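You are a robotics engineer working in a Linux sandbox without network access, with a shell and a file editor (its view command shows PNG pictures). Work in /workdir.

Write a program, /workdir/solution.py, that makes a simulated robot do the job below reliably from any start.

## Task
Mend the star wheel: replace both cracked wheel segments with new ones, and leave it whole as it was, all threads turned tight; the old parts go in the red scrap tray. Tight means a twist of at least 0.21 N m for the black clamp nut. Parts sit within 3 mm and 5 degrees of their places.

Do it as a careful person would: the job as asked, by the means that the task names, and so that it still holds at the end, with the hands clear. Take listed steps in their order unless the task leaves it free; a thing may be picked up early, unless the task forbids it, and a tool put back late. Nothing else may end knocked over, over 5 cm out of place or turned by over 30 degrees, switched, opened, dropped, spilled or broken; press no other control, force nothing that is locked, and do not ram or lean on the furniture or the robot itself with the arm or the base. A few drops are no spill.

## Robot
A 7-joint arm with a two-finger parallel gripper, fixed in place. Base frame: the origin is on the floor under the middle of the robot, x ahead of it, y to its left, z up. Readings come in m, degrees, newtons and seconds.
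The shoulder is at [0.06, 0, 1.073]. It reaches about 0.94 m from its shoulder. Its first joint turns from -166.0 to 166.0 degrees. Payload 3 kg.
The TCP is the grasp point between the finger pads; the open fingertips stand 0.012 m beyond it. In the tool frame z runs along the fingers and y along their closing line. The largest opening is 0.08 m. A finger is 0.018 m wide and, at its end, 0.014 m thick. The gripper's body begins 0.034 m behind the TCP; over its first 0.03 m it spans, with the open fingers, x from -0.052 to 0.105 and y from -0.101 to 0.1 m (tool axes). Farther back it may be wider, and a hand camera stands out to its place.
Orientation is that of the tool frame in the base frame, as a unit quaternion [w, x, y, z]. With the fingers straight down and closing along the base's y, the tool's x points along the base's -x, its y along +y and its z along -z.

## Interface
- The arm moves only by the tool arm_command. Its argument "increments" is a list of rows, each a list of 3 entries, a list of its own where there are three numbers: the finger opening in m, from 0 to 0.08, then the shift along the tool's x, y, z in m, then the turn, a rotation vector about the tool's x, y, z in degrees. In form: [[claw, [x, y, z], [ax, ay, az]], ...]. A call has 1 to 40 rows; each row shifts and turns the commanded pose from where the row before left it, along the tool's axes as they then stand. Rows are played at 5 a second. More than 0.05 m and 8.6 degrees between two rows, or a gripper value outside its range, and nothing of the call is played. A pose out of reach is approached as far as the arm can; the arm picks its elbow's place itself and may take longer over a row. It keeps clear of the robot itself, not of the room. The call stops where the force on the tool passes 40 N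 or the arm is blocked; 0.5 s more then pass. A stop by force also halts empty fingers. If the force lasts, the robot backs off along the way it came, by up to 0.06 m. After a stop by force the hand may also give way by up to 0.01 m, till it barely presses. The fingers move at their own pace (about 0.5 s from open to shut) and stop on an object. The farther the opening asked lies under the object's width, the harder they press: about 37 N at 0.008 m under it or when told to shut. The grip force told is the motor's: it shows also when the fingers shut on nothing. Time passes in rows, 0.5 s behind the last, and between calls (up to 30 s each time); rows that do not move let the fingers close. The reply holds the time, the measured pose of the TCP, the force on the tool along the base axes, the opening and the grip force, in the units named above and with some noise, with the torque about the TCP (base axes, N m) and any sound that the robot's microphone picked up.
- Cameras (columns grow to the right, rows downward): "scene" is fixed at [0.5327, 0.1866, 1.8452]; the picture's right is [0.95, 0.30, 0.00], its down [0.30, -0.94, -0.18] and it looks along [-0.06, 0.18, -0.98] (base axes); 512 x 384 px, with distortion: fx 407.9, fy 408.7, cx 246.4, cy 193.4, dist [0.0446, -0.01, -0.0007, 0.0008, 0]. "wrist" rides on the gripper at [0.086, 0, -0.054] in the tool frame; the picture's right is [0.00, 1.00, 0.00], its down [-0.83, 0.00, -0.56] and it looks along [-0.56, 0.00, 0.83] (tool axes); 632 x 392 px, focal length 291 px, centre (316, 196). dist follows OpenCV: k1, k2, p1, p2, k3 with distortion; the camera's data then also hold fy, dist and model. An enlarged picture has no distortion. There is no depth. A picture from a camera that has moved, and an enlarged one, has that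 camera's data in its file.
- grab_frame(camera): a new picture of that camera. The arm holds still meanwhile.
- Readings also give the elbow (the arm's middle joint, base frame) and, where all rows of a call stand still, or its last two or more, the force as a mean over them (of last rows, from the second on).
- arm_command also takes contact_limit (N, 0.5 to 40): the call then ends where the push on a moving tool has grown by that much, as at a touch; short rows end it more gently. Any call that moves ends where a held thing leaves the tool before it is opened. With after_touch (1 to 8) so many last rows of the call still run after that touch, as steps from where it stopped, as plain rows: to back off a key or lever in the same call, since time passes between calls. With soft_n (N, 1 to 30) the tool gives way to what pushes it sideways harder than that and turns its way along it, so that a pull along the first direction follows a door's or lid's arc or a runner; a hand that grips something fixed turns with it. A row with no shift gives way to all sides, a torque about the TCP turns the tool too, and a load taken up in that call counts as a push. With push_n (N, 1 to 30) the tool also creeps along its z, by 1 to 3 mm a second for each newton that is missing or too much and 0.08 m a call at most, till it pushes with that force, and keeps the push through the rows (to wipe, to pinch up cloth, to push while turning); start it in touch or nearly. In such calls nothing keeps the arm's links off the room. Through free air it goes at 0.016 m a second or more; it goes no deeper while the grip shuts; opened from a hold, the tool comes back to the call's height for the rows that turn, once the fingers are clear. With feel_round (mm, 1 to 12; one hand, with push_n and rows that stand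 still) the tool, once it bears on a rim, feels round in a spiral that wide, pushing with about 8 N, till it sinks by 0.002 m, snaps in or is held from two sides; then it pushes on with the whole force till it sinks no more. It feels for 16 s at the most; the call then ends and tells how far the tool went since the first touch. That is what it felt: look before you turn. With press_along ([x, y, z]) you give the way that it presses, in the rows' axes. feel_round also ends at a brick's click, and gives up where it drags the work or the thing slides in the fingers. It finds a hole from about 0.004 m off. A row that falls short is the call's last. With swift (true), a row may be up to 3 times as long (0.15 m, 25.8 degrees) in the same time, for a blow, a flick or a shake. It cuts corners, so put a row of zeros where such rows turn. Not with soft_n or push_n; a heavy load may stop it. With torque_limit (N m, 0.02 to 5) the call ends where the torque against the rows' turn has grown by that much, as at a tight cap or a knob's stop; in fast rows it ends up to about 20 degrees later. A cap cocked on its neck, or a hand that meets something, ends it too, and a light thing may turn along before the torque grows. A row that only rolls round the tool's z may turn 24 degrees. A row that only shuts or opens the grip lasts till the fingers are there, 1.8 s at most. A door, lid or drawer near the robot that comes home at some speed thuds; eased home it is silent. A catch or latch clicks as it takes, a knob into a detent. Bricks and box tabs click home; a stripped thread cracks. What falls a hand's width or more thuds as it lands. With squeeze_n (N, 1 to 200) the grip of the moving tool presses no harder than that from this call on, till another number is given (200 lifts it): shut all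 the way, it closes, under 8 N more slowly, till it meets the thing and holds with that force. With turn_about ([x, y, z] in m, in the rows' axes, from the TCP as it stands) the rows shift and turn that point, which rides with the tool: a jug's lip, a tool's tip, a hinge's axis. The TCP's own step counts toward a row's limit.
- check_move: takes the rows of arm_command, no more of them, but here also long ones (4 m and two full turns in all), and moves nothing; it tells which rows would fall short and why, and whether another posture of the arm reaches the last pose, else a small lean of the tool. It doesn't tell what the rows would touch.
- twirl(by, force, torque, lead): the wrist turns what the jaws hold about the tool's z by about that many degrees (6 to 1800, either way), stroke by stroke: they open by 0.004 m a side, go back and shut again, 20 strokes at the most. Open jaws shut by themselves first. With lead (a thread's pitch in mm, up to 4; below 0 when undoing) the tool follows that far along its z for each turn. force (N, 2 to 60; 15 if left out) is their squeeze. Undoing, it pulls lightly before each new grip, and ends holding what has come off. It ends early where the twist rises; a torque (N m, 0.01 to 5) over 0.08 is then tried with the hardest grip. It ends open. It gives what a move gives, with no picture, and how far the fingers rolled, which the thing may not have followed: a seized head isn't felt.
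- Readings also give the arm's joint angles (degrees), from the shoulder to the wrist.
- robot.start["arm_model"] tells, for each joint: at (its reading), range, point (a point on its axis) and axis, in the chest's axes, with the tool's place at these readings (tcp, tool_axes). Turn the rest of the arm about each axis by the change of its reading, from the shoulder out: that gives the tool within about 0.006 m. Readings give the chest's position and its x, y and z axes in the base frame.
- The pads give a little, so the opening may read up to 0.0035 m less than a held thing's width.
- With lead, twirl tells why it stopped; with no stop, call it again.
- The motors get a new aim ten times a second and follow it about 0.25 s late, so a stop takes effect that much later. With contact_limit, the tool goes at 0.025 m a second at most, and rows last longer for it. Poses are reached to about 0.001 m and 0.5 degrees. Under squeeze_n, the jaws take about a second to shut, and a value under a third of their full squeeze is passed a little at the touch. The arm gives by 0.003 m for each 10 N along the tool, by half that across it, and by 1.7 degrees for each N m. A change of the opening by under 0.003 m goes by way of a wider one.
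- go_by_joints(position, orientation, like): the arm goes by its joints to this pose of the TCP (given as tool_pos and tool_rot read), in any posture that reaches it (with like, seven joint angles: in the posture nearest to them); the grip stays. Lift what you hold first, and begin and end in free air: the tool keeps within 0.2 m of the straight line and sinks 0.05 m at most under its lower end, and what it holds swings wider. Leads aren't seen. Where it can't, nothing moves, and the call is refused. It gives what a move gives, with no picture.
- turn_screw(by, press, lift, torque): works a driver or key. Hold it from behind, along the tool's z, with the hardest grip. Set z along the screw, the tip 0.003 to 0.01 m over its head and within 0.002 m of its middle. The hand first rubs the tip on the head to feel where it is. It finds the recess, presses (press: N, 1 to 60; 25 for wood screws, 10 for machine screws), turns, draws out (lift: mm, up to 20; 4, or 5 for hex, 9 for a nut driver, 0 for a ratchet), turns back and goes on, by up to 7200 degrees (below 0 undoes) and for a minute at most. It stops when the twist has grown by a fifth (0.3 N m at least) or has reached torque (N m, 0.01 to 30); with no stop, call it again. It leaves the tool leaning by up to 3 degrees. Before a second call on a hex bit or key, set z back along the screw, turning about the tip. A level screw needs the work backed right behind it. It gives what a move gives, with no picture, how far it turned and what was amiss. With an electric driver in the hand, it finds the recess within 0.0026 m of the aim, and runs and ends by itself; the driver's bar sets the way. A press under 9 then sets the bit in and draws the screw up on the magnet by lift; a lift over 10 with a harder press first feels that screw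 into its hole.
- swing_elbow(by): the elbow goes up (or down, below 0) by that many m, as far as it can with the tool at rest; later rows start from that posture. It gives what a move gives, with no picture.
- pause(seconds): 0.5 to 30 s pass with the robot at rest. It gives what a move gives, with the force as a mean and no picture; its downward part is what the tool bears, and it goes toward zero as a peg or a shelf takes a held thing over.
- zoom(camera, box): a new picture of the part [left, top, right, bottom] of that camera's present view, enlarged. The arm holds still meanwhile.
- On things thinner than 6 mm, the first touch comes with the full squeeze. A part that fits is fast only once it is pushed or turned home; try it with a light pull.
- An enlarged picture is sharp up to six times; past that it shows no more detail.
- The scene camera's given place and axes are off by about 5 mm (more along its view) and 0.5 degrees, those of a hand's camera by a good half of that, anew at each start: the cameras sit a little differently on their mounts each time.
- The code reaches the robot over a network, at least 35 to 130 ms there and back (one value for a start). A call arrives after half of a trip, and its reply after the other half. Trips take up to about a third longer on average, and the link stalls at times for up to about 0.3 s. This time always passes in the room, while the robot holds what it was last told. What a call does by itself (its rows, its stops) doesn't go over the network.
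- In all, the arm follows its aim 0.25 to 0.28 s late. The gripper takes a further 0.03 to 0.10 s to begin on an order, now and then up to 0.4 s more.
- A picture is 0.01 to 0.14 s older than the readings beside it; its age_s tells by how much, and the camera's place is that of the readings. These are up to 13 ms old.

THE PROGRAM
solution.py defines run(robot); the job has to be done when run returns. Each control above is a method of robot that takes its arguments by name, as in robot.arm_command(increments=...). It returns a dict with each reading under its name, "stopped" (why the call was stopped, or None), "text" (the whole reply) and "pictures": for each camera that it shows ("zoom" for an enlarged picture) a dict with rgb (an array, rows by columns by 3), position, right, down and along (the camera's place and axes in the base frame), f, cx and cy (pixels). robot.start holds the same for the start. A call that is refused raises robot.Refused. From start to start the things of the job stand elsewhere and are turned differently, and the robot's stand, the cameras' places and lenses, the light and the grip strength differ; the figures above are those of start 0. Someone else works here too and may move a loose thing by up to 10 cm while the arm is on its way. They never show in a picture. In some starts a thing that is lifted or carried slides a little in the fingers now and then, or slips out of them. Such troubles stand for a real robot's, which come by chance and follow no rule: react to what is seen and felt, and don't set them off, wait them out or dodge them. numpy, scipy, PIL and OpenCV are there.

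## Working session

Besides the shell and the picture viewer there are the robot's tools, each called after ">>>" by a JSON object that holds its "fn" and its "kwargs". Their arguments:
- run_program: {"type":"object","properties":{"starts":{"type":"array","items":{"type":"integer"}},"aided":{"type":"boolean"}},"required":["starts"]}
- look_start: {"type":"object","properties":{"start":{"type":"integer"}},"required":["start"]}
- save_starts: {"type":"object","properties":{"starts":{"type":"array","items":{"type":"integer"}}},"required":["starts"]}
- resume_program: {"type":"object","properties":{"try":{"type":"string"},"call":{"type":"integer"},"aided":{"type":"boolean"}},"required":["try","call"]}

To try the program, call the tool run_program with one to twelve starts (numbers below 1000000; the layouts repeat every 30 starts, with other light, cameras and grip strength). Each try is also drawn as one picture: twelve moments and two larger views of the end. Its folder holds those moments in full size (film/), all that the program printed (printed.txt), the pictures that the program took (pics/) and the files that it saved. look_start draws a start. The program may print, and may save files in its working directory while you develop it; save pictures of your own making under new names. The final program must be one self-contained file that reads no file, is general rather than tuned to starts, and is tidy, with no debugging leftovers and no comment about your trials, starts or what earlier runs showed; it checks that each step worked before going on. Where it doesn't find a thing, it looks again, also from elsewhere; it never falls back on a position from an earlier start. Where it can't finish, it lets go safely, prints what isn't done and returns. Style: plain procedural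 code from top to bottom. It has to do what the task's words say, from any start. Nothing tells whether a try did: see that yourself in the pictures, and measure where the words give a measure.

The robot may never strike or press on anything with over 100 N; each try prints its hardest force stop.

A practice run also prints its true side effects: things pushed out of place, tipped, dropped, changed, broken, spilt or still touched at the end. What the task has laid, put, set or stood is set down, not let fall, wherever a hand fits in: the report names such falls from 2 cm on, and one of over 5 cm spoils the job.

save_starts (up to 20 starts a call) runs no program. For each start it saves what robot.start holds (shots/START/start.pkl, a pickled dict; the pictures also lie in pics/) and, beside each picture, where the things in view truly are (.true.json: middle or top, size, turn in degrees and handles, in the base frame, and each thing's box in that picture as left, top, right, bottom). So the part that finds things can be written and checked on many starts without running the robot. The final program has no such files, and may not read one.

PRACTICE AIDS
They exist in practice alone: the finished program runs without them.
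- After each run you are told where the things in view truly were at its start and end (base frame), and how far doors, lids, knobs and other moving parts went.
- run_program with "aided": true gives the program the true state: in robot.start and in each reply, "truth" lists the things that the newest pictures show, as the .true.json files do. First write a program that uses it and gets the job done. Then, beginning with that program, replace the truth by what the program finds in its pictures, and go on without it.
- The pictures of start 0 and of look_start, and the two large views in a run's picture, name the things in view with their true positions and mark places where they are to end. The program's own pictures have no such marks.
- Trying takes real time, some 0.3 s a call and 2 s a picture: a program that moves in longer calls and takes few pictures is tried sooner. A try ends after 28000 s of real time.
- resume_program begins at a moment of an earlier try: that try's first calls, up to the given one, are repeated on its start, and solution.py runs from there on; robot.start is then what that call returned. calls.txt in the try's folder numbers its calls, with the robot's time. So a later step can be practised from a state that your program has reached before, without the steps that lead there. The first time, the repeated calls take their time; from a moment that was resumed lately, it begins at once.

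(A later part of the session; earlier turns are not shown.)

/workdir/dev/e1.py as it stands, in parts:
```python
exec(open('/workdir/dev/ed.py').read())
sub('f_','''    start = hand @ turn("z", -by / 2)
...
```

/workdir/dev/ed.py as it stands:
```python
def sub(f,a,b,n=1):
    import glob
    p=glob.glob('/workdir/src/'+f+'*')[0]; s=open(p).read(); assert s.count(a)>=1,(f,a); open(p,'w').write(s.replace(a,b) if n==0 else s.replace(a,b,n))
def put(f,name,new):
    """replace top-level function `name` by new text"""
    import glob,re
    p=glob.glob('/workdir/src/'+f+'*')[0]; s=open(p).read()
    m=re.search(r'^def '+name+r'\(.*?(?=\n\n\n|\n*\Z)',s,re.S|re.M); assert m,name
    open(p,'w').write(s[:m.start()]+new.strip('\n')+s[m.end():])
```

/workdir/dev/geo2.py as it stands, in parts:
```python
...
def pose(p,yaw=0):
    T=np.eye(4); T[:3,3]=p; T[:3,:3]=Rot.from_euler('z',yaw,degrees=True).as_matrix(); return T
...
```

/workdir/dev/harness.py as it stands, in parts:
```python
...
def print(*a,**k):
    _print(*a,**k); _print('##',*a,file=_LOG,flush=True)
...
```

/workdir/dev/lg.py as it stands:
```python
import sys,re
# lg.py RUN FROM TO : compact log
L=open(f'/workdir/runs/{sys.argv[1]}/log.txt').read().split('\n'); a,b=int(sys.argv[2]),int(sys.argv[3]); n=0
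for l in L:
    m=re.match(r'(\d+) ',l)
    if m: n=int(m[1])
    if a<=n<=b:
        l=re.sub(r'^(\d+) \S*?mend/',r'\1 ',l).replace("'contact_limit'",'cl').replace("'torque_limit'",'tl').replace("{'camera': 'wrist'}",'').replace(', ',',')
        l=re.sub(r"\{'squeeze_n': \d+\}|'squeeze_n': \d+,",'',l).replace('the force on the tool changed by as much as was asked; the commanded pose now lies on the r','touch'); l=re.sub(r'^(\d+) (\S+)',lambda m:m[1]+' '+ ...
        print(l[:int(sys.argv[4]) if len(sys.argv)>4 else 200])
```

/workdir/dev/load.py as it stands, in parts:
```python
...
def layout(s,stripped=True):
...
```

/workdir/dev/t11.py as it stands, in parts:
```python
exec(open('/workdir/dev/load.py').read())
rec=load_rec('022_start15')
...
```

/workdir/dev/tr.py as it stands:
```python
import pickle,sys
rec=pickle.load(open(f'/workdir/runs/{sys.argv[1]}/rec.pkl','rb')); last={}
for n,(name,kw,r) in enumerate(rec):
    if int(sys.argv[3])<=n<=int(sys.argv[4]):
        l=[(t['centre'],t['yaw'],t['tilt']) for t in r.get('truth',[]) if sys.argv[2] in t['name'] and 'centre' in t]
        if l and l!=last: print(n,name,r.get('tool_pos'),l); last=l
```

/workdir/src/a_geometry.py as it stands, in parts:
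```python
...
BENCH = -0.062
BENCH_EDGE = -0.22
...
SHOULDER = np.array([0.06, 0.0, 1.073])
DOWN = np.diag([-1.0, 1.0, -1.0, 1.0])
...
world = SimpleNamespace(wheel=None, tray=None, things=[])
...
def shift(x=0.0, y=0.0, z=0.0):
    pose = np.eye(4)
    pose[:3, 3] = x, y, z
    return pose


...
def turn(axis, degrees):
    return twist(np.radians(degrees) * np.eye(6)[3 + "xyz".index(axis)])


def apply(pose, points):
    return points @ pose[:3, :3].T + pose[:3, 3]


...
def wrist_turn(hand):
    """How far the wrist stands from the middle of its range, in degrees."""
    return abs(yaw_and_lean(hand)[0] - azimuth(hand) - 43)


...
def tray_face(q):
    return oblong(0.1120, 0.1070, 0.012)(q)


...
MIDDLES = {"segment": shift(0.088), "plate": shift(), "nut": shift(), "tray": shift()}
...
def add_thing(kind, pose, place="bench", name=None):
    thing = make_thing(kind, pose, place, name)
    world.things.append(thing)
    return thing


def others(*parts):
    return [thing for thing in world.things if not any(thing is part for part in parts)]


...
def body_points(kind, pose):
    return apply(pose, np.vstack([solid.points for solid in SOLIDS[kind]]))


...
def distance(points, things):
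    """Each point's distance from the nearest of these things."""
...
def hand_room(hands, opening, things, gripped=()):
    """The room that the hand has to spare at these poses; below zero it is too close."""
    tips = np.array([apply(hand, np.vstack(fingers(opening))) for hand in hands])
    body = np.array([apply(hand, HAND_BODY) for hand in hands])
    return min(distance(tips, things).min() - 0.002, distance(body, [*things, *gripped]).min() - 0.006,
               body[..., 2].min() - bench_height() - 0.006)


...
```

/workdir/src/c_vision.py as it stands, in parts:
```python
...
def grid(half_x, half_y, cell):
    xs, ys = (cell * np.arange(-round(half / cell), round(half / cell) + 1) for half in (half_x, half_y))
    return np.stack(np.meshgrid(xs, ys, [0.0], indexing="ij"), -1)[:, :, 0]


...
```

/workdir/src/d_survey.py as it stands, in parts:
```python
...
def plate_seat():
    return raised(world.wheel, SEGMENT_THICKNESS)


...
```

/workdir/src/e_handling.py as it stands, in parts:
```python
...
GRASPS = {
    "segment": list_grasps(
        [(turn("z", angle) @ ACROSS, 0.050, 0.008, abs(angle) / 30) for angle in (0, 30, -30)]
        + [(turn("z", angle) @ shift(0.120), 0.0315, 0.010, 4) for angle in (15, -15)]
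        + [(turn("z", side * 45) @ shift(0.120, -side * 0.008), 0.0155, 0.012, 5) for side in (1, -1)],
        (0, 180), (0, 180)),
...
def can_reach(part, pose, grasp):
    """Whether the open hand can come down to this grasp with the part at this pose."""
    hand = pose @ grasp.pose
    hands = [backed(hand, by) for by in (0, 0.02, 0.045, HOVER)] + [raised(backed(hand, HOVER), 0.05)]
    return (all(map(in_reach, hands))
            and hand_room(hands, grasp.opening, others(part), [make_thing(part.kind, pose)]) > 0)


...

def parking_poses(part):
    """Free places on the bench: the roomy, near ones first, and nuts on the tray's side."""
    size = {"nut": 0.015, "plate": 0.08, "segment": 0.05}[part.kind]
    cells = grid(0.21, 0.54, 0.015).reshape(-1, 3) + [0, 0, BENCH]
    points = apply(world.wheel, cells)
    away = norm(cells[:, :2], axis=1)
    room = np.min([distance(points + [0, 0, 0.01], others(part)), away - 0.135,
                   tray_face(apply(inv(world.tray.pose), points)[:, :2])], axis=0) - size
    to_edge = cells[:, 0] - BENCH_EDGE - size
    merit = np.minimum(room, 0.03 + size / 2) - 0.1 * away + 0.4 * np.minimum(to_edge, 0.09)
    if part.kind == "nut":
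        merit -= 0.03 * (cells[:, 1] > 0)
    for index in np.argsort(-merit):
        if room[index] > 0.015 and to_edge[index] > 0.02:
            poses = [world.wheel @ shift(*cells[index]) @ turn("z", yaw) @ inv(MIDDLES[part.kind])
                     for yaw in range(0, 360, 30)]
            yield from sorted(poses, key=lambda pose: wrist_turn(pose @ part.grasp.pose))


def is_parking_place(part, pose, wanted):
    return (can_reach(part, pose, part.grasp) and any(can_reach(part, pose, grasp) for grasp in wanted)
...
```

>>> {"fn": "run_program", "kwargs": {"starts": [4,13,15,16,18,20], "aided": true}}

```text
start 4: the program ran to its end; ended at 1155 s after 577 calls; force stops 0; side effects: none; picture: runs/023_start4/film.png
truly, at the start (base frame, m): blue wheel segment middle [0.558, 0.417, 0.81], turned -45.0 degrees; blue wheel segment middle [0.388, 0.613, 0.748], turned -112.0 degrees; blue wheel segment middle [0.294, 0.436, 0.748], turned -30.0 degrees; blue wheel segment middle [0.558, 0.297, 0.81], turned -135.0 degrees; round clamp plate middle [0.498, 0.357, 0.846], turned -45.0 degrees; black clamp nut middle [0.53, 0.388, 0.836], turned -45.0 degrees; black clamp nut middle [0.456, 0.369, 0.836], turned -45.0 degrees; black clamp nut middle [0.51, 0.315, 0.836], turned -45.0 degrees; cracked wheel segment middle [0.439, 0.417, 0.81], turned 45.0 degrees; cracked wheel segment middle [0.439, 0.297, 0.81], turned 135.0 degrees; red scrap tray top [0.711, 0.145, 0.744], turned -45.0 degrees
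truly, at the end (base frame, m): blue wheel segment middle [0.558, 0.417, 0.81], turned -45.0 degrees; blue wheel segment middle [0.438, 0.416, 0.81], turned 45.0 degrees; blue wheel segment middle [0.438, 0.297, 0.81], turned 135.0 degrees; blue wheel segment middle [0.558, 0.297, 0.81], turned -135.0 degrees; round clamp plate middle [0.497, 0.358, 0.846], turned -45.0 degrees; black clamp nut middle [0.53, 0.388, 0.836], turned -9.0 degrees; black clamp nut middle [0.456, 0.369, 0.836], turned -18.0 degrees; black clamp nut middle [0.51, 0.315, 0.836], turned -21.0 degrees; cracked wheel segment middle [0.679, 0.18, 0.752], turned 45.0 degrees; cracked wheel segment middle [0.748, 0.106, 0.752], turned -135.0 degrees; red scrap tray top [0.711, 0.145, 0.744], turned -45.0 degrees; leaflet middle [0.721, 0.621, 0.873], turned -45.0 degrees; red scrap tray middle [0.711, 0.145, 0.757], turned -45.0 degrees
Stopped because the plate does not show in its place. Not done: check the result.

start 13: the program ran to its end; ended at 1158 s after 594 calls; force stops 0; side effects: none; picture: runs/023_start13/film.png
truly, at the start (base frame, m): blue wheel segment middle [0.523, 0.523, 0.81], turned -45.0 degrees; blue wheel segment middle [0.427, 0.675, 0.748], turned -82.0 degrees; blue wheel segment middle [0.133, 0.644, 0.748], turned 157.0 degrees; blue wheel segment middle [0.523, 0.403, 0.81], turned -135.0 degrees; round clamp plate middle [0.463, 0.463, 0.846], turned -45.0 degrees; black clamp nut middle [0.494, 0.494, 0.836], turned -45.0 degrees; black clamp nut middle [0.421, 0.475, 0.836], turned -45.0 degrees; black clamp nut middle [0.475, 0.421, 0.836], turned -45.0 degrees; cracked wheel segment middle [0.403, 0.523, 0.81], turned 45.0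 degrees; cracked wheel segment middle [0.403, 0.403, 0.81], turned 135.0 degrees; red scrap tray top [0.675, 0.251, 0.744], turned -45.0 degrees
truly, at the end (base frame, m): blue wheel segment middle [0.523, 0.523, 0.81], turned -45.0 degrees; blue wheel segment middle [0.403, 0.403, 0.81], turned 135.0 degrees; blue wheel segment middle [0.404, 0.523, 0.81], turned 45.0 degrees; blue wheel segment middle [0.523, 0.403, 0.81], turned -135.0 degrees; round clamp plate middle [0.464, 0.464, 0.846], turned -45.0 degrees; black clamp nut middle [0.494, 0.494, 0.836], turned -8.0 degrees; black clamp nut middle [0.421, 0.475, 0.836], turned -11.0 degrees; black clamp nut middle [0.475, 0.421, 0.836], turned -13.0 degrees; cracked wheel segment middle [0.644, 0.286, 0.752], turned 45.0 degrees; cracked wheel segment middle [0.712, 0.215, 0.752], turned -135.0 degrees; red scrap tray top [0.675, 0.251, 0.744], turned -45.0 degrees; red scrap tray middle [0.675, 0.251, 0.757], turned -45.0 degrees
The wheel is mended, its nuts are tight and the cracked segments lie in the tray.

start 15: the program ran to its end; ended at 1169 s after 601 calls; force stops 0; side effects: none; picture: runs/023_start15/film.png
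truly, at the start (base frame, m): blue wheel segment middle [0.452, 0.381, 0.81], turned -45.0 degrees; blue wheel segment middle [0.297, 0.629, 0.748], turned 152.0 degrees; blue wheel segment middle [0.215, 0.427, 0.748], turned -126.0 degrees; blue wheel segment middle [0.452, 0.262, 0.81], turned -135.0 degrees; round clamp plate middle [0.392, 0.322, 0.846], turned -45.0 degrees; black clamp nut middle [0.424, 0.353, 0.836], turned -45.0 degrees; black clamp nut middle [0.35, 0.333, 0.836], turned -45.0 degrees; black clamp nut middle [0.404, 0.279, 0.836], turned -45.0 degrees; cracked wheel segment middle [0.333, 0.381, 0.81], turned 45.0 degrees; cracked wheel segment middle [0.333, 0.262, 0.81], turned 135.0 degrees; red scrap tray top [0.605, 0.11, 0.744], turned -45.0 degrees
truly, at the end (base frame, m): blue wheel segment middle [0.452, 0.382, 0.81], turned -45.0 degrees; blue wheel segment middle [0.333, 0.382, 0.81], turned 45.0 degrees; blue wheel segment middle [0.332, 0.262, 0.81], turned 135.0 degrees; blue wheel segment middle [0.452, 0.262, 0.81], turned -135.0 degrees; round clamp plate middle [0.394, 0.322, 0.846], turned -45.0 degrees; black clamp nut middle [0.424, 0.353, 0.836], turned -11.0 degrees; black clamp nut middle [0.35, 0.333, 0.836], turned -3.0 degrees; black clamp nut middle [0.404, 0.279, 0.836], turned -129.0 degrees; cracked wheel segment middle [0.572, 0.145, 0.752], turned 45.0 degrees; cracked wheel segment middle [0.643, 0.074, 0.752], turned -135.0 degrees; red scrap tray top [0.605, 0.11, 0.744], turned -45.0 degrees; red scrap tray middle [0.605, 0.11, 0.757], turned -45.0 degrees
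Looking for the nut.
The wheel is mended, its nuts are tight and the cracked segments lie in the tray.

start 16: the program ran to its end; ended at 1138 s after 583 calls; force stops 0; side effects: none; picture: runs/023_start16/film.png
truly, at the start (base frame, m): blue wheel segment middle [0.452, 0.523, 0.81], turned -45.0 degrees; blue wheel segment middle [0.232, 0.768, 0.748], turned 126.0 degrees; blue wheel segment middle [0.154, 0.559, 0.748], turned 177.0 degrees; blue wheel segment middle [0.452, 0.403, 0.81], turned -135.0 degrees; round clamp plate middle [0.392, 0.463, 0.846], turned -45.0 degrees; black clamp nut middle [0.423, 0.494, 0.836], turned -45.0 degrees; black clamp nut middle [0.35, 0.475, 0.836], turned -45.0 degrees; black clamp nut middle [0.404, 0.421, 0.836], turned -45.0 degrees; cracked wheel segment middle [0.333, 0.523, 0.81], turned 45.0 degrees; cracked wheel segment middle [0.333, 0.403, 0.81], turned 135.0 degrees; red scrap tray top [0.605, 0.251, 0.744], turned -45.0 degrees
truly, at the end (base frame, m): blue wheel segment middle [0.452, 0.523, 0.81], turned -45.0 degrees; blue wheel segment middle [0.333, 0.523, 0.81], turned 45.0 degrees; blue wheel segment middle [0.333, 0.403, 0.81], turned 135.0 degrees; blue wheel segment middle [0.452, 0.403, 0.81], turned -135.0 degrees; round clamp plate middle [0.393, 0.464, 0.846], turned -45.0 degrees; black clamp nut middle [0.423, 0.494, 0.836], turned -21.0 degrees; black clamp nut middle [0.35, 0.475, 0.836], turned -7.0 degrees; black clamp nut middle [0.404, 0.421, 0.836], turned -16.0 degrees; cracked wheel segment middle [0.572, 0.286, 0.752], turned 45.0 degrees; cracked wheel segment middle [0.643, 0.217, 0.752], turned -134.0 degrees; red scrap tray top [0.605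, 0.251, 0.744], turned -45.0 degrees; red scrap tray middle [0.605, 0.251, 0.757], turned -45.0 degrees
The wheel is mended, its nuts are tight and the cracked segments lie in the tray.

start 18: the program ran to its end; ended at 992 s after 500 calls; force stops 0; side effects: none; picture: runs/023_start18/film.png
truly, at the start (base frame, m): blue wheel segment middle [0.558, 0.417, 0.81], turned -45.0 degrees; blue wheel segment middle [0.467, 0.643, 0.748], turned -116.0 degrees; blue wheel segment middle [0.276, 0.502, 0.748], turned 103.0 degrees; blue wheel segment middle [0.558, 0.297, 0.81], turned -135.0 degrees; round clamp plate middle [0.498, 0.357, 0.846], turned -45.0 degrees; black clamp nut middle [0.53, 0.388, 0.836], turned -45.0 degrees; black clamp nut middle [0.456, 0.369, 0.836], turned -45.0 degrees; black clamp nut middle [0.51, 0.315, 0.836], turned -45.0 degrees; cracked wheel segment middle [0.439, 0.417, 0.81], turned 45.0 degrees; cracked wheel segment middle [0.439, 0.297, 0.81], turned 135.0 degrees; red scrap tray top [0.711, 0.145, 0.744], turned -45.0 degrees
truly, at the end (base frame, m): blue wheel segment middle [0.558, 0.417, 0.81], turned -45.0 degrees; blue wheel segment middle [0.439, 0.417, 0.81], turned 45.0 degrees; blue wheel segment middle [0.439, 0.297, 0.81], turned 135.0 degrees; blue wheel segment middle [0.558, 0.297, 0.81], turned -135.0 degrees; round clamp plate middle [0.499, 0.358, 0.846], turned -45.0 degrees; black clamp nut middle [0.53, 0.388, 0.836], turned -6.0 degrees; black clamp nut middle [0.456, 0.369, 0.836], turned -13.0 degrees; black clamp nut middle [0.562, 0.229, 0.75], turned -73.0 degrees; cracked wheel segment middle [0.676, 0.179, 0.752], turned 45.0 degrees; cracked wheel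 segment middle [0.747, 0.11, 0.752], turned -135.0 degrees; red scrap tray top [0.711, 0.145, 0.744], turned -45.0 degrees; red scrap tray middle [0.711, 0.145, 0.757], turned -45.0 degrees
Looking for the nut.
Stopped because the hand can't get at the nut. Not done: put the plate back and tighten the nuts; check the result.

start 20: the program ran to its end; ended at 1132 s after 565 calls; force stops 0; side effects: none; picture: runs/023_start20/film.png
truly, at the start (base frame, m): blue wheel segment middle [0.558, 0.488, 0.81], turned -45.0 degrees; blue wheel segment middle [0.422, 0.655, 0.748], turned 38.0 degrees; blue wheel segment middle [0.189, 0.668, 0.748], turned 64.0 degrees; blue wheel segment middle [0.558, 0.368, 0.81], turned -135.0 degrees; round clamp plate middle [0.499, 0.428, 0.846], turned -45.0 degrees; black clamp nut middle [0.53, 0.459, 0.836], turned -45.0 degrees; black clamp nut middle [0.456, 0.439, 0.836], turned -45.0 degrees; black clamp nut middle [0.51, 0.385, 0.836], turned -45.0 degrees; cracked wheel segment middle [0.439, 0.488, 0.81], turned 45.0 degrees; cracked wheel segment middle [0.439, 0.368, 0.81], turned 135.0 degrees; red scrap tray top [0.711, 0.216, 0.744], turned -45.0 degrees
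truly, at the end (base frame, m): blue wheel segment middle [0.558, 0.488, 0.81], turned -45.0 degrees; blue wheel segment middle [0.438, 0.368, 0.81], turned 135.0 degrees; blue wheel segment middle [0.439, 0.488, 0.81], turned 45.0 degrees; blue wheel segment middle [0.558, 0.368, 0.81], turned -135.0 degrees; round clamp plate middle [0.498, 0.428, 0.846], turned -45.0 degrees; black clamp nut middle [0.53, 0.459, 0.836], turned -6.0 degrees; black clamp nut middle [0.456, 0.439, 0.836], turned -11.0 degrees; black clamp nut middle [0.51, 0.385, 0.836], turned -20.0 degrees; cracked wheel segment middle [0.678, 0.247, 0.752], turned 45.0 degrees; cracked wheel segment middle [0.747, 0.179, 0.752], turned -135.0 degrees; red scrap tray top [0.711, 0.216, 0.744], turned -45.0 degrees; red scrap tray middle [0.711, 0.216, 0.757], turned -45.0 degrees
The wheel is mended, its nuts are tight and the cracked segments lie in the tray.
```

```bash
cd /workdir; python3 dev/lg.py 023_start18 490 500 160; python3 dev/tr.py 023_start18 nut 0 500 | tail -12; echo; python3 dev/lg.py 023_start4 566 577 160; for s in 4 13 15 16 18 20; do echo == $s; grep -E "^# (turned|touch|in hand nut|in hand plate|seat)" runs/023_start$s/log.txt | cut -c1-110 | tail -14; done
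```

```text
490 bring/pick_up/move 6 {cl: 5} t 977.0 [0.4978,0.1664,0.7567] F [-0.2,0.4,-0.4] T 0.0 w 0.0427 0 
491 bring/pick_up/grip 1  t 979.0 [0.4978,0.1663,0.7568] F [-0.3,-0.6,0.2] T -0.01 w 0.0001 0 
492 bring/pick_up/grip 1  t 980.1 [0.4978,0.1663,0.7568] F [0.3,0.3,-0.1] T 0.0 w 0.0432 0 
493 bring/pick_up/move 4  t 981.5 [0.4978,0.166,0.8324] F [0.5,-0.1,0.8] T 0.03 w 0.0432 0 
# grasp nut 0 [0. 0.] [0.4981 0.1663 0.7402]
494 bring/pick_up/grip 1  t 982.3 [0.4981,0.166,0.8323] F [0.0,0.7,0.1] T 0.01 w 0.0432 0 
495 bring/pick_up/travel 2  t 983.3 [0.4981,0.166,0.8323] F [0.3,0.0,0.2] T 0.02 w 0.0432 0 
496 pick_up/confirm/look grab_frame  
# refine nut 0.0 0 [0. 0. 0.]
## Looking for the nut.
497 find_again/look_from/travel 11  t 986.3 [0.568,0.1433,1.0695] F [-0.3,1.0,0.8] T 0.03 w 0.0432 0 
498 find_again/look_from/look grab_frame  
# refine nut 0.96 48 [-0.0011 -0.0003 -0.0764]
# refine nut 0.08 4 [0.0095 0.0002 0.0011]
# refine nut 0.32 16 [-0.0116  0.0086 -0.0075]
# refine nut 0.0 0 [0. 0. 0.]
# refine nut 0.2 10 [ 0.005  -0.0097 -0.7417]
# refine nut 0.1 5 [-0.0001 -0.0003 -0.0001]
## Stopped because the hand can't get at the nut. Not done: put the plate back and tighten the nuts; check the result.
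499 stand_down/grip 1  t 988.5 [0.5679,0.1433,1.0695] F [-0.1,-0.3,-0.3] T 0.01 w 0.0536 0 
500 stand_down/move 8 {cl: 10} t 992.3 [0.5683,0.1431,1.1493] F [0.1,0.3,0.9] T -0.01 w 0.0536 0 

468 arm_command [0.4563, 0.3688, 0.8463] [([0.53, 0.388, 0.836], -6.0, 0), ([0.456, 0.369, 0.838], 76.0, 0), ([0.498, 0.166, 0.75], -69.0, 0)]
469 arm_command [0.4561, 0.3683, 0.8458] [([0.53, 0.388, 0.836], -6.0, 0), ([0.456, 0.369, 0.837], -21.0, 0), ([0.498, 0.166, 0.75], -69.0, 0)]
471 arm_command [0.4563, 0.3677, 0.8457] [([0.53, 0.388, 0.836], -6.0, 0), ([0.456, 0.369, 0.837], -117.0, 0), ([0.498, 0.166, 0.75], -69.0, 0)]
473 arm_command [0.4564, 0.3674, 0.845] [([0.53, 0.388, 0.836], -6.0, 0), ([0.456, 0.369, 0.837], 147.0, 0), ([0.498, 0.166, 0.75], -69.0, 0)]
475 arm_command [0.4562, 0.368, 0.8453] [([0.53, 0.388, 0.836], -6.0, 0), ([0.456, 0.369, 0.836], 50.0, 0), ([0.498, 0.166, 0.75], -69.0, 0)]
477 arm_command [0.4564, 0.3685, 0.8447] [([0.53, 0.388, 0.836], -6.0, 0), ([0.456, 0.369, 0.836], 3.0, 0), ([0.498, 0.166, 0.75], -69.0, 0)]
479 arm_command [0.4564, 0.3686, 0.8439] [([0.53, 0.388, 0.836], -6.0, 0), ([0.456, 0.369, 0.836], -11.0, 0), ([0.498, 0.166, 0.75], -69.0, 0)]
481 arm_command [0.4559, 0.3686, 0.8442] [([0.53, 0.388, 0.836], -6.0, 0), ([0.456, 0.369, 0.836], -13.0, 0), ([0.498, 0.166, 0.75], -69.0, 0)]
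486 grab_frame None [([0.53, 0.388, 0.836], -6.0, 0), ([0.498, 0.166, 0.75], -69.0, 0)]
487 arm_command [0.4996, 0.1667, 0.7885] [([0.53, 0.388, 0.836], -6.0, 0), ([0.542, 0.21, 0.75], -69.0, 0)]
488 arm_command [0.4987, 0.1666, 0.7885] [([0.53, 0.388, 0.836], -6.0, 0), ([0.562, 0.229, 0.75], -73.0, 0)]
498 grab_frame None [([0.53, 0.388, 0.836], -6.0, 0), ([0.456, 0.369, 0.836], -13.0, 0), ([0.562, 0.229, 0.75], -73.0, 0)]

566 tighten/turn_on 5  t 1135.3 [0.5104,0.3142,0.8448] F [-3.0,-4.5,2.2] T 0.05 w 0.0293 23 
567 tighten/turn_on 24 {tl: 0.34} t 1136.4 [0.5103,0.3143,0.8448] F [0.1,1.9,0.0] T -0.19 w 0.0291 38 ['stopped in row 3: the torque grew by the amount asked; t
568 tighten/grip 1  t 1137.4 [0.5102,0.3145,0.8449] F [-0.1,0.8,0.2] T 0.03 w 0.0402 0 
569 tighten/move 3  t 1138.6 [0.5092,0.3131,0.9055] F [0.4,0.4,-0.1] T 0.02 w 0.0402 0 
# turned 2196.9967990946107
570 inspect/look_from/travel 11  t 1141.5 [0.5175,0.3602,0.9715] F [-0.4,-0.7,0.2] T -0.01 w 0.0402 0 
571 inspect/look_from/look grab_frame  
572 inspect/look_from/travel 17  t 1145.6 [0.4949,0.338,0.9712] F [0.3,-0.5,0.1] T -0.01 w 0.0402 0 
573 inspect/look_from/look grab_frame  
574 inspect/look_from/travel 17  t 1149.7 [0.4808,0.3673,0.9723] F [-0.1,-0.3,0.5] T 0.05 w 0.0402 0 
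575 inspect/look_from/look grab_frame  
# refine segment 0.96 205 [-0.0001  0.0002 -0.0001]
# refine segment 0.96 217 [ 0.0001 -0.0001 -0.0016]
# refine plate 0.84 679 [0.0003 0.0005 0.0531]
## Stopped because the plate does not show in its place. Not done: check the result.
576 stand_down/grip 1  t 1151.1 [0.4809,0.3673,0.9723] F [0.0,-0.8,0.1] T -0.02 w 0.0501 0 
577 stand_down/move 8 {cl: 10} t 1154.9 [0.4809,0.3672,1.0523] F [-0.6,-0.6,0.1] T -0.01 w 0.0501 0 

== 4
# in hand plate 0.55 115 [ 0.422  -0.0248 -0.5493] [-0.0107 -0.1967 -0.1869]
# seat new segment [ 0.5472 -0.4052  0.6106]
# seat new segment [-0.1286  0.3277  0.3319]
# in hand plate 0.82 172 [ 0.5514 -0.0089  1.2329] [-0.0147 -0.0769 -0.3206]
# seat plate [-0.422   1.2974  0.0396]
# in hand nut 0.97 37 [-1.92    0.0421 -1.2813] [-0.0345  0.0761  0.0003]
# touch 0.00015710883071939907
# turned 2177.949808467497
# in hand nut 0.64 25 [0.0732 0.1685 0.2548] [-0.0172 -1.8041 -0.0003]
# touch 0.0004208962960308149
# turned 2185.8386741675936
# in hand nut 0.97 35 [-0.8875 -0.0122  0.7609] [ 0.0246  0.3313 -0.0001]
# touch -8.246454132210257e-05
# turned 2196.9967990946107
== 13
# seat new segment [0.2021 0.2141 4.407 ]
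# seat new segment [0.5841 0.008  0.7127]
# seat new segment [-0.3626  0.1775 -0.1511]
# in hand plate 0.78 164 [-0.4883 -0.0486 -0.2977] [-0.035   0.1985  0.0165]
# seat plate [ 0.6157 -0.3    -0.2595]
# in hand nut 0.95 36 [-0.6041 -0.0986 -1.0129] [ 0.0037 -0.1013 -0.0001]
# touch 5.1431784280353554e-05
# turned 2186.083542514436
# in hand nut 0.87 34 [-0.4974 -0.0518 -0.7506] [-0.0236 -0.2575  0.0001]
# touch 0.0008879361240607953
# turned 2196.063192980142
# in hand nut 0.97 35 [-0.8145  0.0253  0.4633] [-0.0281 -0.0382 -0.    ]
# touch 7.574178280589372e-05
# turned 2189.5321544106323
== 15
# seat new segment [ 0.1896 -0.4514  0.5881]
# seat new segment [ 0.1823 -0.64    0.5083]
# in hand plate 0.74 156 [-2.1261 -0.0213 -0.5831] [ 0.0394 -0.1356  0.1035]
# seat plate [ 0.9845 -0.5549 -0.1039]
# in hand nut 1.0 39 [-0.4113 -0.0809  0.4881] [-0.0133  0.0208  0.    ]
# touch 1.4667472601259668e-05
# turned 2177.9643592107204
# in hand nut 1.0 38 [ 0.0149 -0.0524  0.3018] [ 0.0007  0.0606 -0.    ]
# touch 0.0003007637983623024
# turned 2177.9963488699777
# in hand nut 0.82 31 [-0.2433 -0.0693 -0.9162] [-0.0101  0.7186  0.0019]
# in hand nut 1.0 36 [ 0.0039  0.0194 -1.7057] [-0.0108  0.4044  0.    ]
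# touch 0.0003081937835565096
# turned 2190.1693057521143
== 16
# in hand plate 0.43 90 [ 5.7873 -0.2433 -2.136 ] [-0.3748 -7.072  -0.0046]
# seat new segment [ 0.0389  0.3392 -0.0845]
# seat new segment [-0.3843 -0.4362 -0.2289]
# in hand plate 0.78 164 [ 1.2342 -0.0637 -0.1292] [ 0.0104 -0.1898 -0.0249]
# seat plate [ 0.9216  0.1063 -0.0355]
# in hand nut 1.0 38 [-0.7735 -0.0588 -0.2275] [ 0.0085  0.3786 -0.    ]
# touch 0.00036235801535966505
# turned 2180.4432156810535
# in hand nut 0.97 37 [ 0.4286 -0.0593  0.1297] [-0.0175  0.3062  0.    ]
# touch -2.134518450436218e-06
# turned 2193.0463319695255
# in hand nut 1.0 37 [-0.2377 -0.0683  1.4712] [ 0.0113  0.3767 -0.0001]
# touch 0.0016601538111714609
# turned 2184.6659151018785
== 18
# in hand nut 0.62 25 [ 1.6577 -0.0881  0.5767] [ 0.0013 -7.3863  0.0001]
# in hand nut 0.95 38 [ 0.0055 -0.0882  1.6825] [-0.0279  1.1643  0.0003]
# in hand nut 0.95 37 [-0.8893 -0.2096  0.8364] [ 0.0293  0.6243 -0.0003]
# in hand plate 0.55 117 [-0.1425 -0.1553  0.0269] [-0.0713 -0.0825  0.0174]
# seat new segment [ 0.2455 -0.3489  0.4214]
# seat new segment [0.371  0.1604 0.7518]
# in hand plate 0.73 154 [ 0.9451 -0.1823 -0.8307] [-0.1014 -0.3234  0.2227]
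# seat plate [0.7757 0.1938 0.3417]
# in hand nut 0.97 38 [-0.9135 -0.1747 -0.4834] [-0.008   0.7087  0.0001]
# touch 0.00020358035664114205
# turned 2185.1168819273435
# in hand nut 0.72 28 [-0.2093 -0.1769 -0.9642] [-0.0109 -0.3013  0.    ]
# touch 0.00047200588651707953
# turned 2191.8329467506696
== 20
# seat new segment [ 0.429  -0.5151 -0.0314]
# seat new segment [ 0.4438 -1.1058  0.1786]
# in hand plate 0.82 173 [-0.4308 -0.0218  0.9022] [-0.0407  0.0061  0.0057]
# seat plate [ 0.34    0.8037 -0.0005]
# in hand nut 0.74 28 [-1.8386  0.0053 -0.2784] [-0.0146  1.2304  0.0027]
# in hand nut 1.0 38 [0.0393 0.0314 0.1097] [ 0.0029  0.7396 -0.    ]
# touch 0.0004890678143254501
# turned 2179.417906657275
# in hand nut 0.66 25 [ 1.2185  0.213  -1.3586] [-0.042   0.2652  0.0001]
# touch 0.000852049721867143
# turned 2191.526241913212
# in hand nut 0.97 35 [-0.8064  0.0817 -0.4406] [-0.0046  0.2986  0.    ]
# touch 4.406642685783613e-05
# turned 2187.018404034363
```

View /workdir/runs/023_start18/film.png

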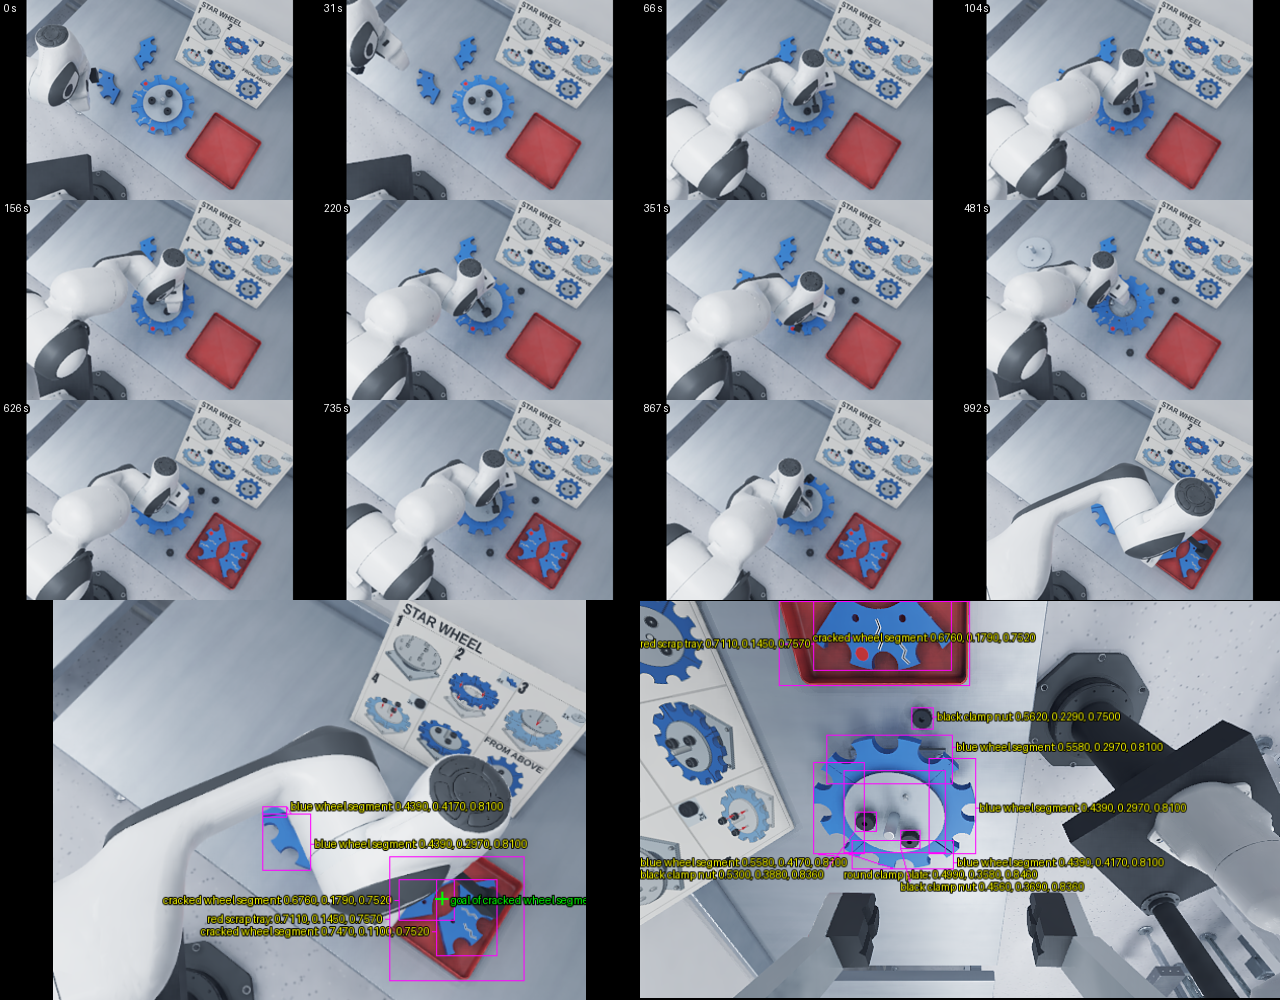

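```bash
cd /workdir && python3 dev/tr.py 023_start15 nut 0 601 | grep -vE "arm_command" | cut -c1-200 | tail -12; python3 dev/lg.py 023_start15 0 601 170 | grep -B14 -A8 "Looking for" | cut -c1-170; python3 - <<'E'
import pickle
rec=pickle.load(open('/workdir/runs/018_start7/rec.pkl','rb'))
print(len(rec),[ (n,r[0]) for n,r in enumerate(rec) if r[0]=='grab_frame'][-14:])
print([t for t in rec[-4][2].get('truth',[]) if 'plate' in t['name']][:1])
E
```

```text
210 grab_frame None [([0.574, 0.375, 0.75], 106.0, 0), ([0.393, 0.13, 0.75], -75.0, 0)]
260 grab_frame None [([0.574, 0.375, 0.75], 106.0, 0), ([0.626, 0.323, 0.75], -156.0, 0), ([0.393, 0.13, 0.75], -75.0, 0)]
268 grab_frame None [([0.574, 0.375, 0.75], 106.0, 0), ([0.393, 0.13, 0.75], -75.0, 0)]
281 grab_frame None [([0.574, 0.375, 0.75], 106.0, 0), ([0.626, 0.323, 0.75], -156.0, 0), ([0.393, 0.13, 0.75], -75.0, 0)]
293 grab_frame None [([0.574, 0.375, 0.75], 106.0, 0), ([0.393, 0.13, 0.75], -75.0, 0)]
306 grab_frame None [([0.574, 0.375, 0.75], 106.0, 0), ([0.626, 0.323, 0.75], -156.0, 0), ([0.393, 0.13, 0.75], -75.0, 0)]
321 grab_frame None [([0.574, 0.375, 0.75], 106.0, 0), ([0.393, 0.13, 0.75], -75.0, 0)]
330 grab_frame None [([0.574, 0.375, 0.75], 106.0, 0), ([0.626, 0.323, 0.75], -156.0, 0), ([0.393, 0.13, 0.75], -75.0, 0)]
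490 grab_frame None [([0.424, 0.353, 0.836], -11.0, 0), ([0.393, 0.13, 0.75], -75.0, 0)]
502 grab_frame None [([0.424, 0.353, 0.836], -11.0, 0), ([0.35, 0.333, 0.836], -3.0, 0), ([0.456, 0.159, 0.75], -74.0, 0)]
505 grab_frame None [([0.424, 0.353, 0.836], -11.0, 0), ([0.456, 0.159, 0.75], -74.0, 0)]
535 grab_frame None [([0.424, 0.353, 0.836], -11.0, 0), ([0.35, 0.333, 0.836], -3.0, 0), ([0.405, 0.278, 0.894], -107.0, 0)]
490 pick_up/confirm/look grab_frame  
# refine nut 0.92 46 [-0.      0.      0.0001]
491 bring/pick_up/move 2  t 951.7 [0.3925,0.1304,0.7872] F [0.4,0.2,0.2] T -0.01 w 0.0424 0 
492 pick_up/settle/move 1  t 952.4 [0.394,0.1297,0.7872] F [0.7,0.3,0.2] T 0.02 w 0.0424 0 
493 pick_up/settle/move 1  t 953.2 [0.3927,0.1303,0.7881] F [-0.6,-0.8,-0.5] T -0.02 w 0.0424 0 
494 bring/pick_up/move 6 {cl: 5} t 954.9 [0.3945,0.1304,0.7585] F [-0.1,1.6,-0.6] T 0.01 w 0.0424 0 
495 bring/pick_up/grip 1  t 957.3 [0.3939,0.1306,0.7588] F [-0.8,0.6,0.2] T 0.02 w 0.0001 1 
496 bring/pick_up/grip 1  t 958.3 [0.3939,0.1306,0.7588] F [0.3,-0.6,0.2] T -0.01 w 0.0431 0 
497 bring/pick_up/move 4  t 959.7 [0.3953,0.13,0.8324] F [-0.9,0.1,0.2] T 0.02 w 0.0431 0 
# grasp nut 0 [0. 0.] [0.3929 0.13   0.7399]
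498 bring/pick_up/grip 1  t 960.5 [0.3956,0.1299,0.8326] F [-0.4,0.9,0.4] T 0.0 w 0.0431 0 
499 bring/pick_up/travel 2  t 961.5 [0.3956,0.1299,0.8326] F [0.0,-0.9,0.2] T 0.01 w 0.0431 0 
500 pick_up/confirm/look grab_frame  
# refine nut 0.0 0 [0. 0. 0.]
## Looking for the nut.
501 find_again/look_from/travel 11  t 964.3 [0.4667,0.1094,1.0723] F [1.0,-0.4,-0.3] T 0.0 w 0.0431 0 
502 find_again/look_from/look grab_frame  
# refine nut 0.9 45 [-0.0023 -0.0013  0.0272]
# refine nut 0.28 14 [-0.0082  0.0026  0.0463]
# refine nut 0.22 11 [-0.0041 -0.0047 -0.0004]
# refine nut 0.14 3 [-0.  0.  0.]
# refine nut 0.3 15 [-0.0108  0.0074  0.0049]
# grasp nut 27 [0. 0.] [0.4557 0.1603 0.7399]
177 [(94, 'grab_frame'), (99, 'grab_frame'), (135, 'grab_frame'), (140, 'grab_frame'), (156, 'grab_frame'), (158, 'grab_frame'), (160, 'grab_frame'), (162, 'grab_frame'), (164, 'grab_frame'), (166, 'grab_frame'), (168, 'grab_frame'), (170, 'grab_frame'), (172, 'grab_frame'), (174, 'grab_frame')]
[{'name': 'round clamp plate', 'centre': [0.506, 0.421, 0.85], 'size': [0.155, 0.155, 0.056], 'yaw': -35.0, 'tilt': 16, 'foot_top_z': [0.796, 0.903]}]
```

```bash
cd /workdir && cat > dev/t12.py <<'E'
exec(open('/workdir/dev/load.py').read())
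layout(18,False); world.things=[t for t in world.things if t.name!='new segment']
add_thing('plate',plate_seat(),'wheel')
W=world.wheel
nut=add_thing('nut',W@shift(0,0,BENCH))
print(inv(W)@np.array([0.562,0.229,0.74,1]))
def dense(rolls,heights,step=15,opening=0.040,offs=(0,)):
    G=[]
    for lean in sorted(range(-55,56,5),key=abs):
        for roll in rolls:
            for h in heights:
              for o in offs:
                for spin in range(0,360,step):
                    G.append(SimpleNamespace(pose=turn('z',spin)@shift(o,0,h)@DOWN@turn('y',lean)@turn('x',roll),opening=opening,width=0.029,tag=(lean,roll,h,spin,o)))
    return G
sets={'now':GRASPS['nut'],'dense':dense([0],[0.020]),'high':dense([0],[0.020,0.024]),'roll':dense([0,15,-15],[0.022])}
for name,G in sets.items():
    t=time.time(); print(name)
    for ang in (270,255,247,240,225,180,0):
        row=''
        for r in (0.11,0.12,0.13,0.14,0.15,0.16,0.17):
            nut.pose=W@turn('z',ang)@shift(r,0,BENCH)
            if distance(body_points('nut',nut.pose),others(nut)).min()<0: row+='   solid'; continue
            g=next((g for g in G if hand_room([nut.pose@g.pose],g.opening,others(nut))>0 and can_reach(nut,nut.pose,g)),None)
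            row+='%8s'%('-' if g is None else (str(g.tag[:2]).replace(' ','') if hasattr(g,'tag') else 'ok'))
        print(ang,row)
    print(time.time()-t)
E
python3 dev/t12.py
```

```text
[-0.045 -0.136 -0.062  1.   ]
now
270        -       -       -       -      ok      ok      ok
255        -       -       -       -      ok      ok       -
247        -       -       -       -      ok      ok      ok
240        -       -       -       -      ok      ok      ok
225    solid   solid       -       -       -      ok      ok
180        -       -       -       -      ok      ok      ok
0        -       -       -       -       -       -       -
6.880009889602661
dense
270        -       -       -  (25,0)  (20,0)  (20,0)  (15,0)
255        -       -       -       -  (20,0)  (20,0)  (15,0)
247        -       -       -       -  (20,0)  (20,0) (-15,0)
240        -       -       -       -  (20,0)  (20,0)  (15,0)
225    solid   solid       -       -       -  (20,0)  (15,0)
180        -       -       -       -  (20,0)  (20,0)  (15,0)
0        -       -       -       -       -       -       -
34.97736978530884
high
270        -       -       -  (25,0)  (15,0)  (15,0)  (15,0)
255        -       -       -  (25,0)  (15,0)  (15,0)  (15,0)
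247        -       -       -  (25,0)  (15,0)  (15,0) (-15,0)
240        -       -       -       -  (15,0)  (15,0)  (15,0)
225    solid   solid       -       - (-30,0)  (15,0)  (15,0)
180        -       -       -       -  (20,0)  (15,0)  (15,0)
0        -       -       -       -  (15,0)       -       -
62.27690529823303
roll
270        -       -       -  (25,0)  (20,0)  (15,0)  (15,0)
255        -       -       -       -  (20,0)  (15,0)  (15,0)
247        -       -       -(25,-15)  (20,0)  (15,0)(-10,15)
240        -       -       -       -  (20,0)  (15,0)  (15,0)
225    solid   solid(50,-15)(40,-15) (-30,0)  (15,0)(-15,15)
180        -       -       -(25,-15)  (20,0)  (15,0)(-15,15)
0        -       -       -       -       -       -       -
121.79052305221558
```

```bash
cd /workdir; cat dev/t8.py; cat dev/lf.py; python3 dev/lf.py
```

```text
exec(open('/workdir/dev/load.py').read())
ims=[]
def draw(tag):
    im=np.full((220,440,3),230,np.uint8)
    def px(P): q=apply(inv(world.wheel),P); return np.c_[220-q[:,1]*360,135-q[:,0]*360].round().astype(int)
    col={'segment':(0,60,220),'nut':(0,0,0),'plate':(90,90,90),'tray':(220,0,0),'stand':(150,150,150),'leaflet':(0,150,0)}
    for t in world.things:
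        for p in px(body_points(t.kind,t.pose)): cv2.circle(im,tuple(p.tolist()),0,col[t.kind])
    cv2.line(im,(0,214),(440,214),(0,0,0)); cv2.putText(im,tag,(3,14),0,0.5,(0,0,0)); cv2.rectangle(im,(0,0),(439,219),(0,0,0)); ims.append(im)
for s in map(int,sys.argv[1:]):
    sp=layout(s,False); t0=time.time(); tag=str(s)
    for kind in ('nut','nut','nut','plate','segment'):
        part=add_thing(kind,raised(world.wheel,0.5)); part.grasp=GRASPS[kind][0]; wanted=[g for g in GRASPS[kind] if g.plain][:2 if kind=='segment' else 99]
        pose=next((p for p in parking_poses(part) if is_parking_place(part,p,wanted)),None)
        if pose is None: tag+=' NO '+kind; world.things.pop()
        else: part.pose=pose
    draw(tag+' %.0fs'%(time.time()-t0))
sheet(ims,3)
import glob,json,re,os
LF=json.load(open('/workdir/dev/leaflets.json')) if os.path.exists('/workdir/dev/leaflets.json') else {}
for d in glob.glob('/workdir/runs/*')+glob.glob('/workdir/shots/*'):
    s=str(int(re.search(r'(\d+)$',d)[1])%30)
    if s in LF: continue
    for f in sorted(glob.glob(d+'/pics/*.true.json')):
        x=json.load(open(f)); x=x if isinstance(x,list) else x.get('things',x)
        l=[t for t in x if t['name']=='leaflet']
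        if l: LF[s]=l[0]; break
    if s not in LF and os.path.exists(d+'/rec.pkl'):
        import pickle
        for _,_,r in pickle.load(open(d+'/rec.pkl','rb')):
            l=[t for t in r.get('truth',[]) if t['name']=='leaflet']
            if l: LF[s]=l[0]; break
json.dump(LF,open('/workdir/dev/leaflets.json','w')); print(sorted(map(int,LF)))
[0, 1, 2, 3, 4, 5, 6, 7, 8, 9, 10, 12, 13, 14, 15, 16, 17, 18, 19, 20, 22, 24, 27, 28]
```

```bash
cd /workdir && cat > dev/e2.py <<'E'
exec(open('/workdir/dev/ed.py').read())
put('e_','parking_poses','''
def parking_poses(part):
    """Free places on the bench, the best first: roomy, well off wheel, leaflet and edge, yet near."""
    size = {"nut": 0.015, "plate": 0.08, "segment": 0.05}[part.kind]
    cells = grid(0.21, 0.54, 0.015).reshape(-1, 3) + [0, 0, BENCH]
    points = apply(world.wheel, cells)
    away = norm(cells[:, :2], axis=1)
    room = np.min([distance(points + [0, 0, 0.01], others(part)), away - 0.135,
                   tray_face(apply(inv(world.tray.pose), points)[:, :2])], axis=0) - size
    to_edge = cells[:, 0] - BENCH_EDGE - size
    to_leaflet = distance(points, [thing for thing in world.things if thing.kind == "leaflet"]) - size
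    merit = (np.minimum(room, 0.03 + size / 2) + 0.4 * np.minimum(to_edge, 0.09)
             + 0.5 * np.minimum(away, 0.255) + 0.3 * np.minimum(to_leaflet, 0.12)
             - 0.1 * away - 0.3 * np.maximum(norm(points[:, :2] - SHOULDER[:2], axis=1), 0.7))
    for index in np.argsort(-merit):
        if room[index] > 0.015 and to_edge[index] > 0.02:
            poses = [world.wheel @ shift(*cells[index]) @ turn("z", yaw) @ inv(MIDDLES[part.kind])
                     for yaw in range(0, 360, 30)]
            yield from sorted(poses, key=lambda pose: wrist_turn(pose @ part.grasp.pose))
''')
E
python3 dev/e2.py; python3 dev/t8.py 0 1 2 3 4 5 6 7 8 9 10 12 13 14 15 16 17 18
```

```text
(no output)
```

View /workdir/dev/m.png

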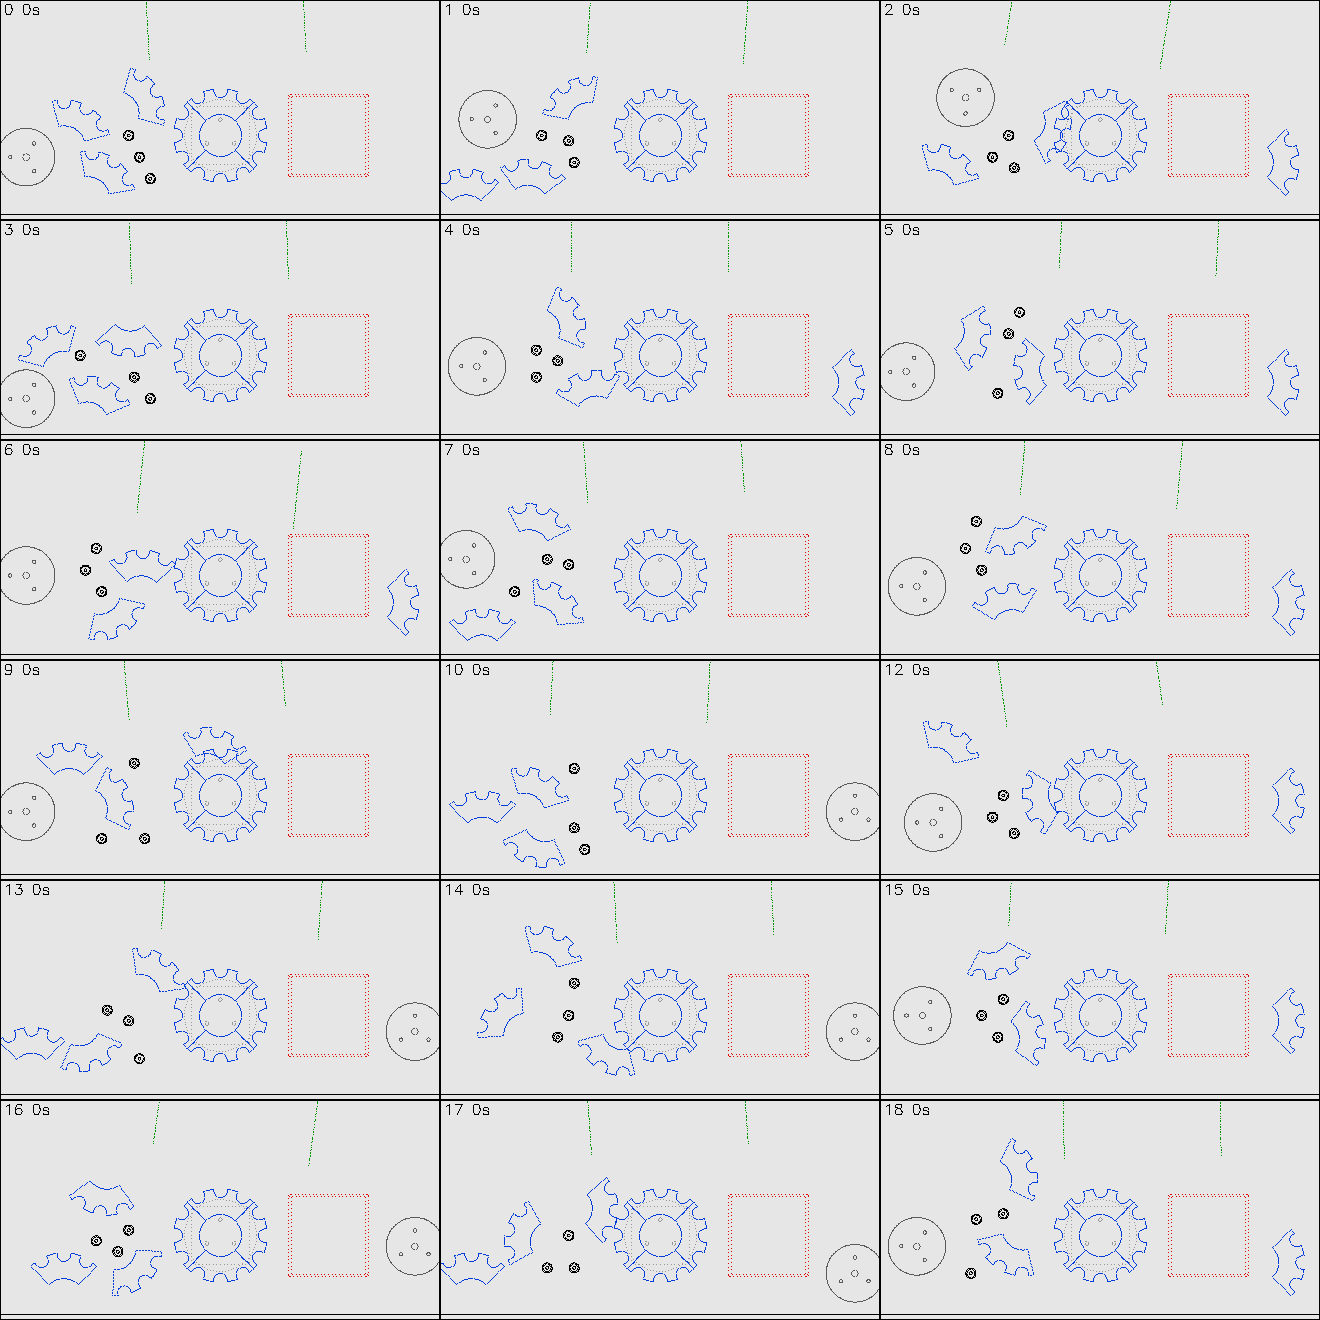

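```bash
cd /workdir && cat > dev/e3.py <<'E'
exec(open('/workdir/dev/ed.py').read())
sub('e_','''    for index in np.argsort(-merit):''','''    if part.kind == "nut":
        merit -= 0.04 * (cells[:, 1] > 0)
    for index in np.argsort(-merit):''')
E
python3 dev/e3.py; python3 dev/t8.py 0 1 2 3 4 5 6 7 8 9 10 12 13 14 15 16 17 18
```

```text
(no output)
```

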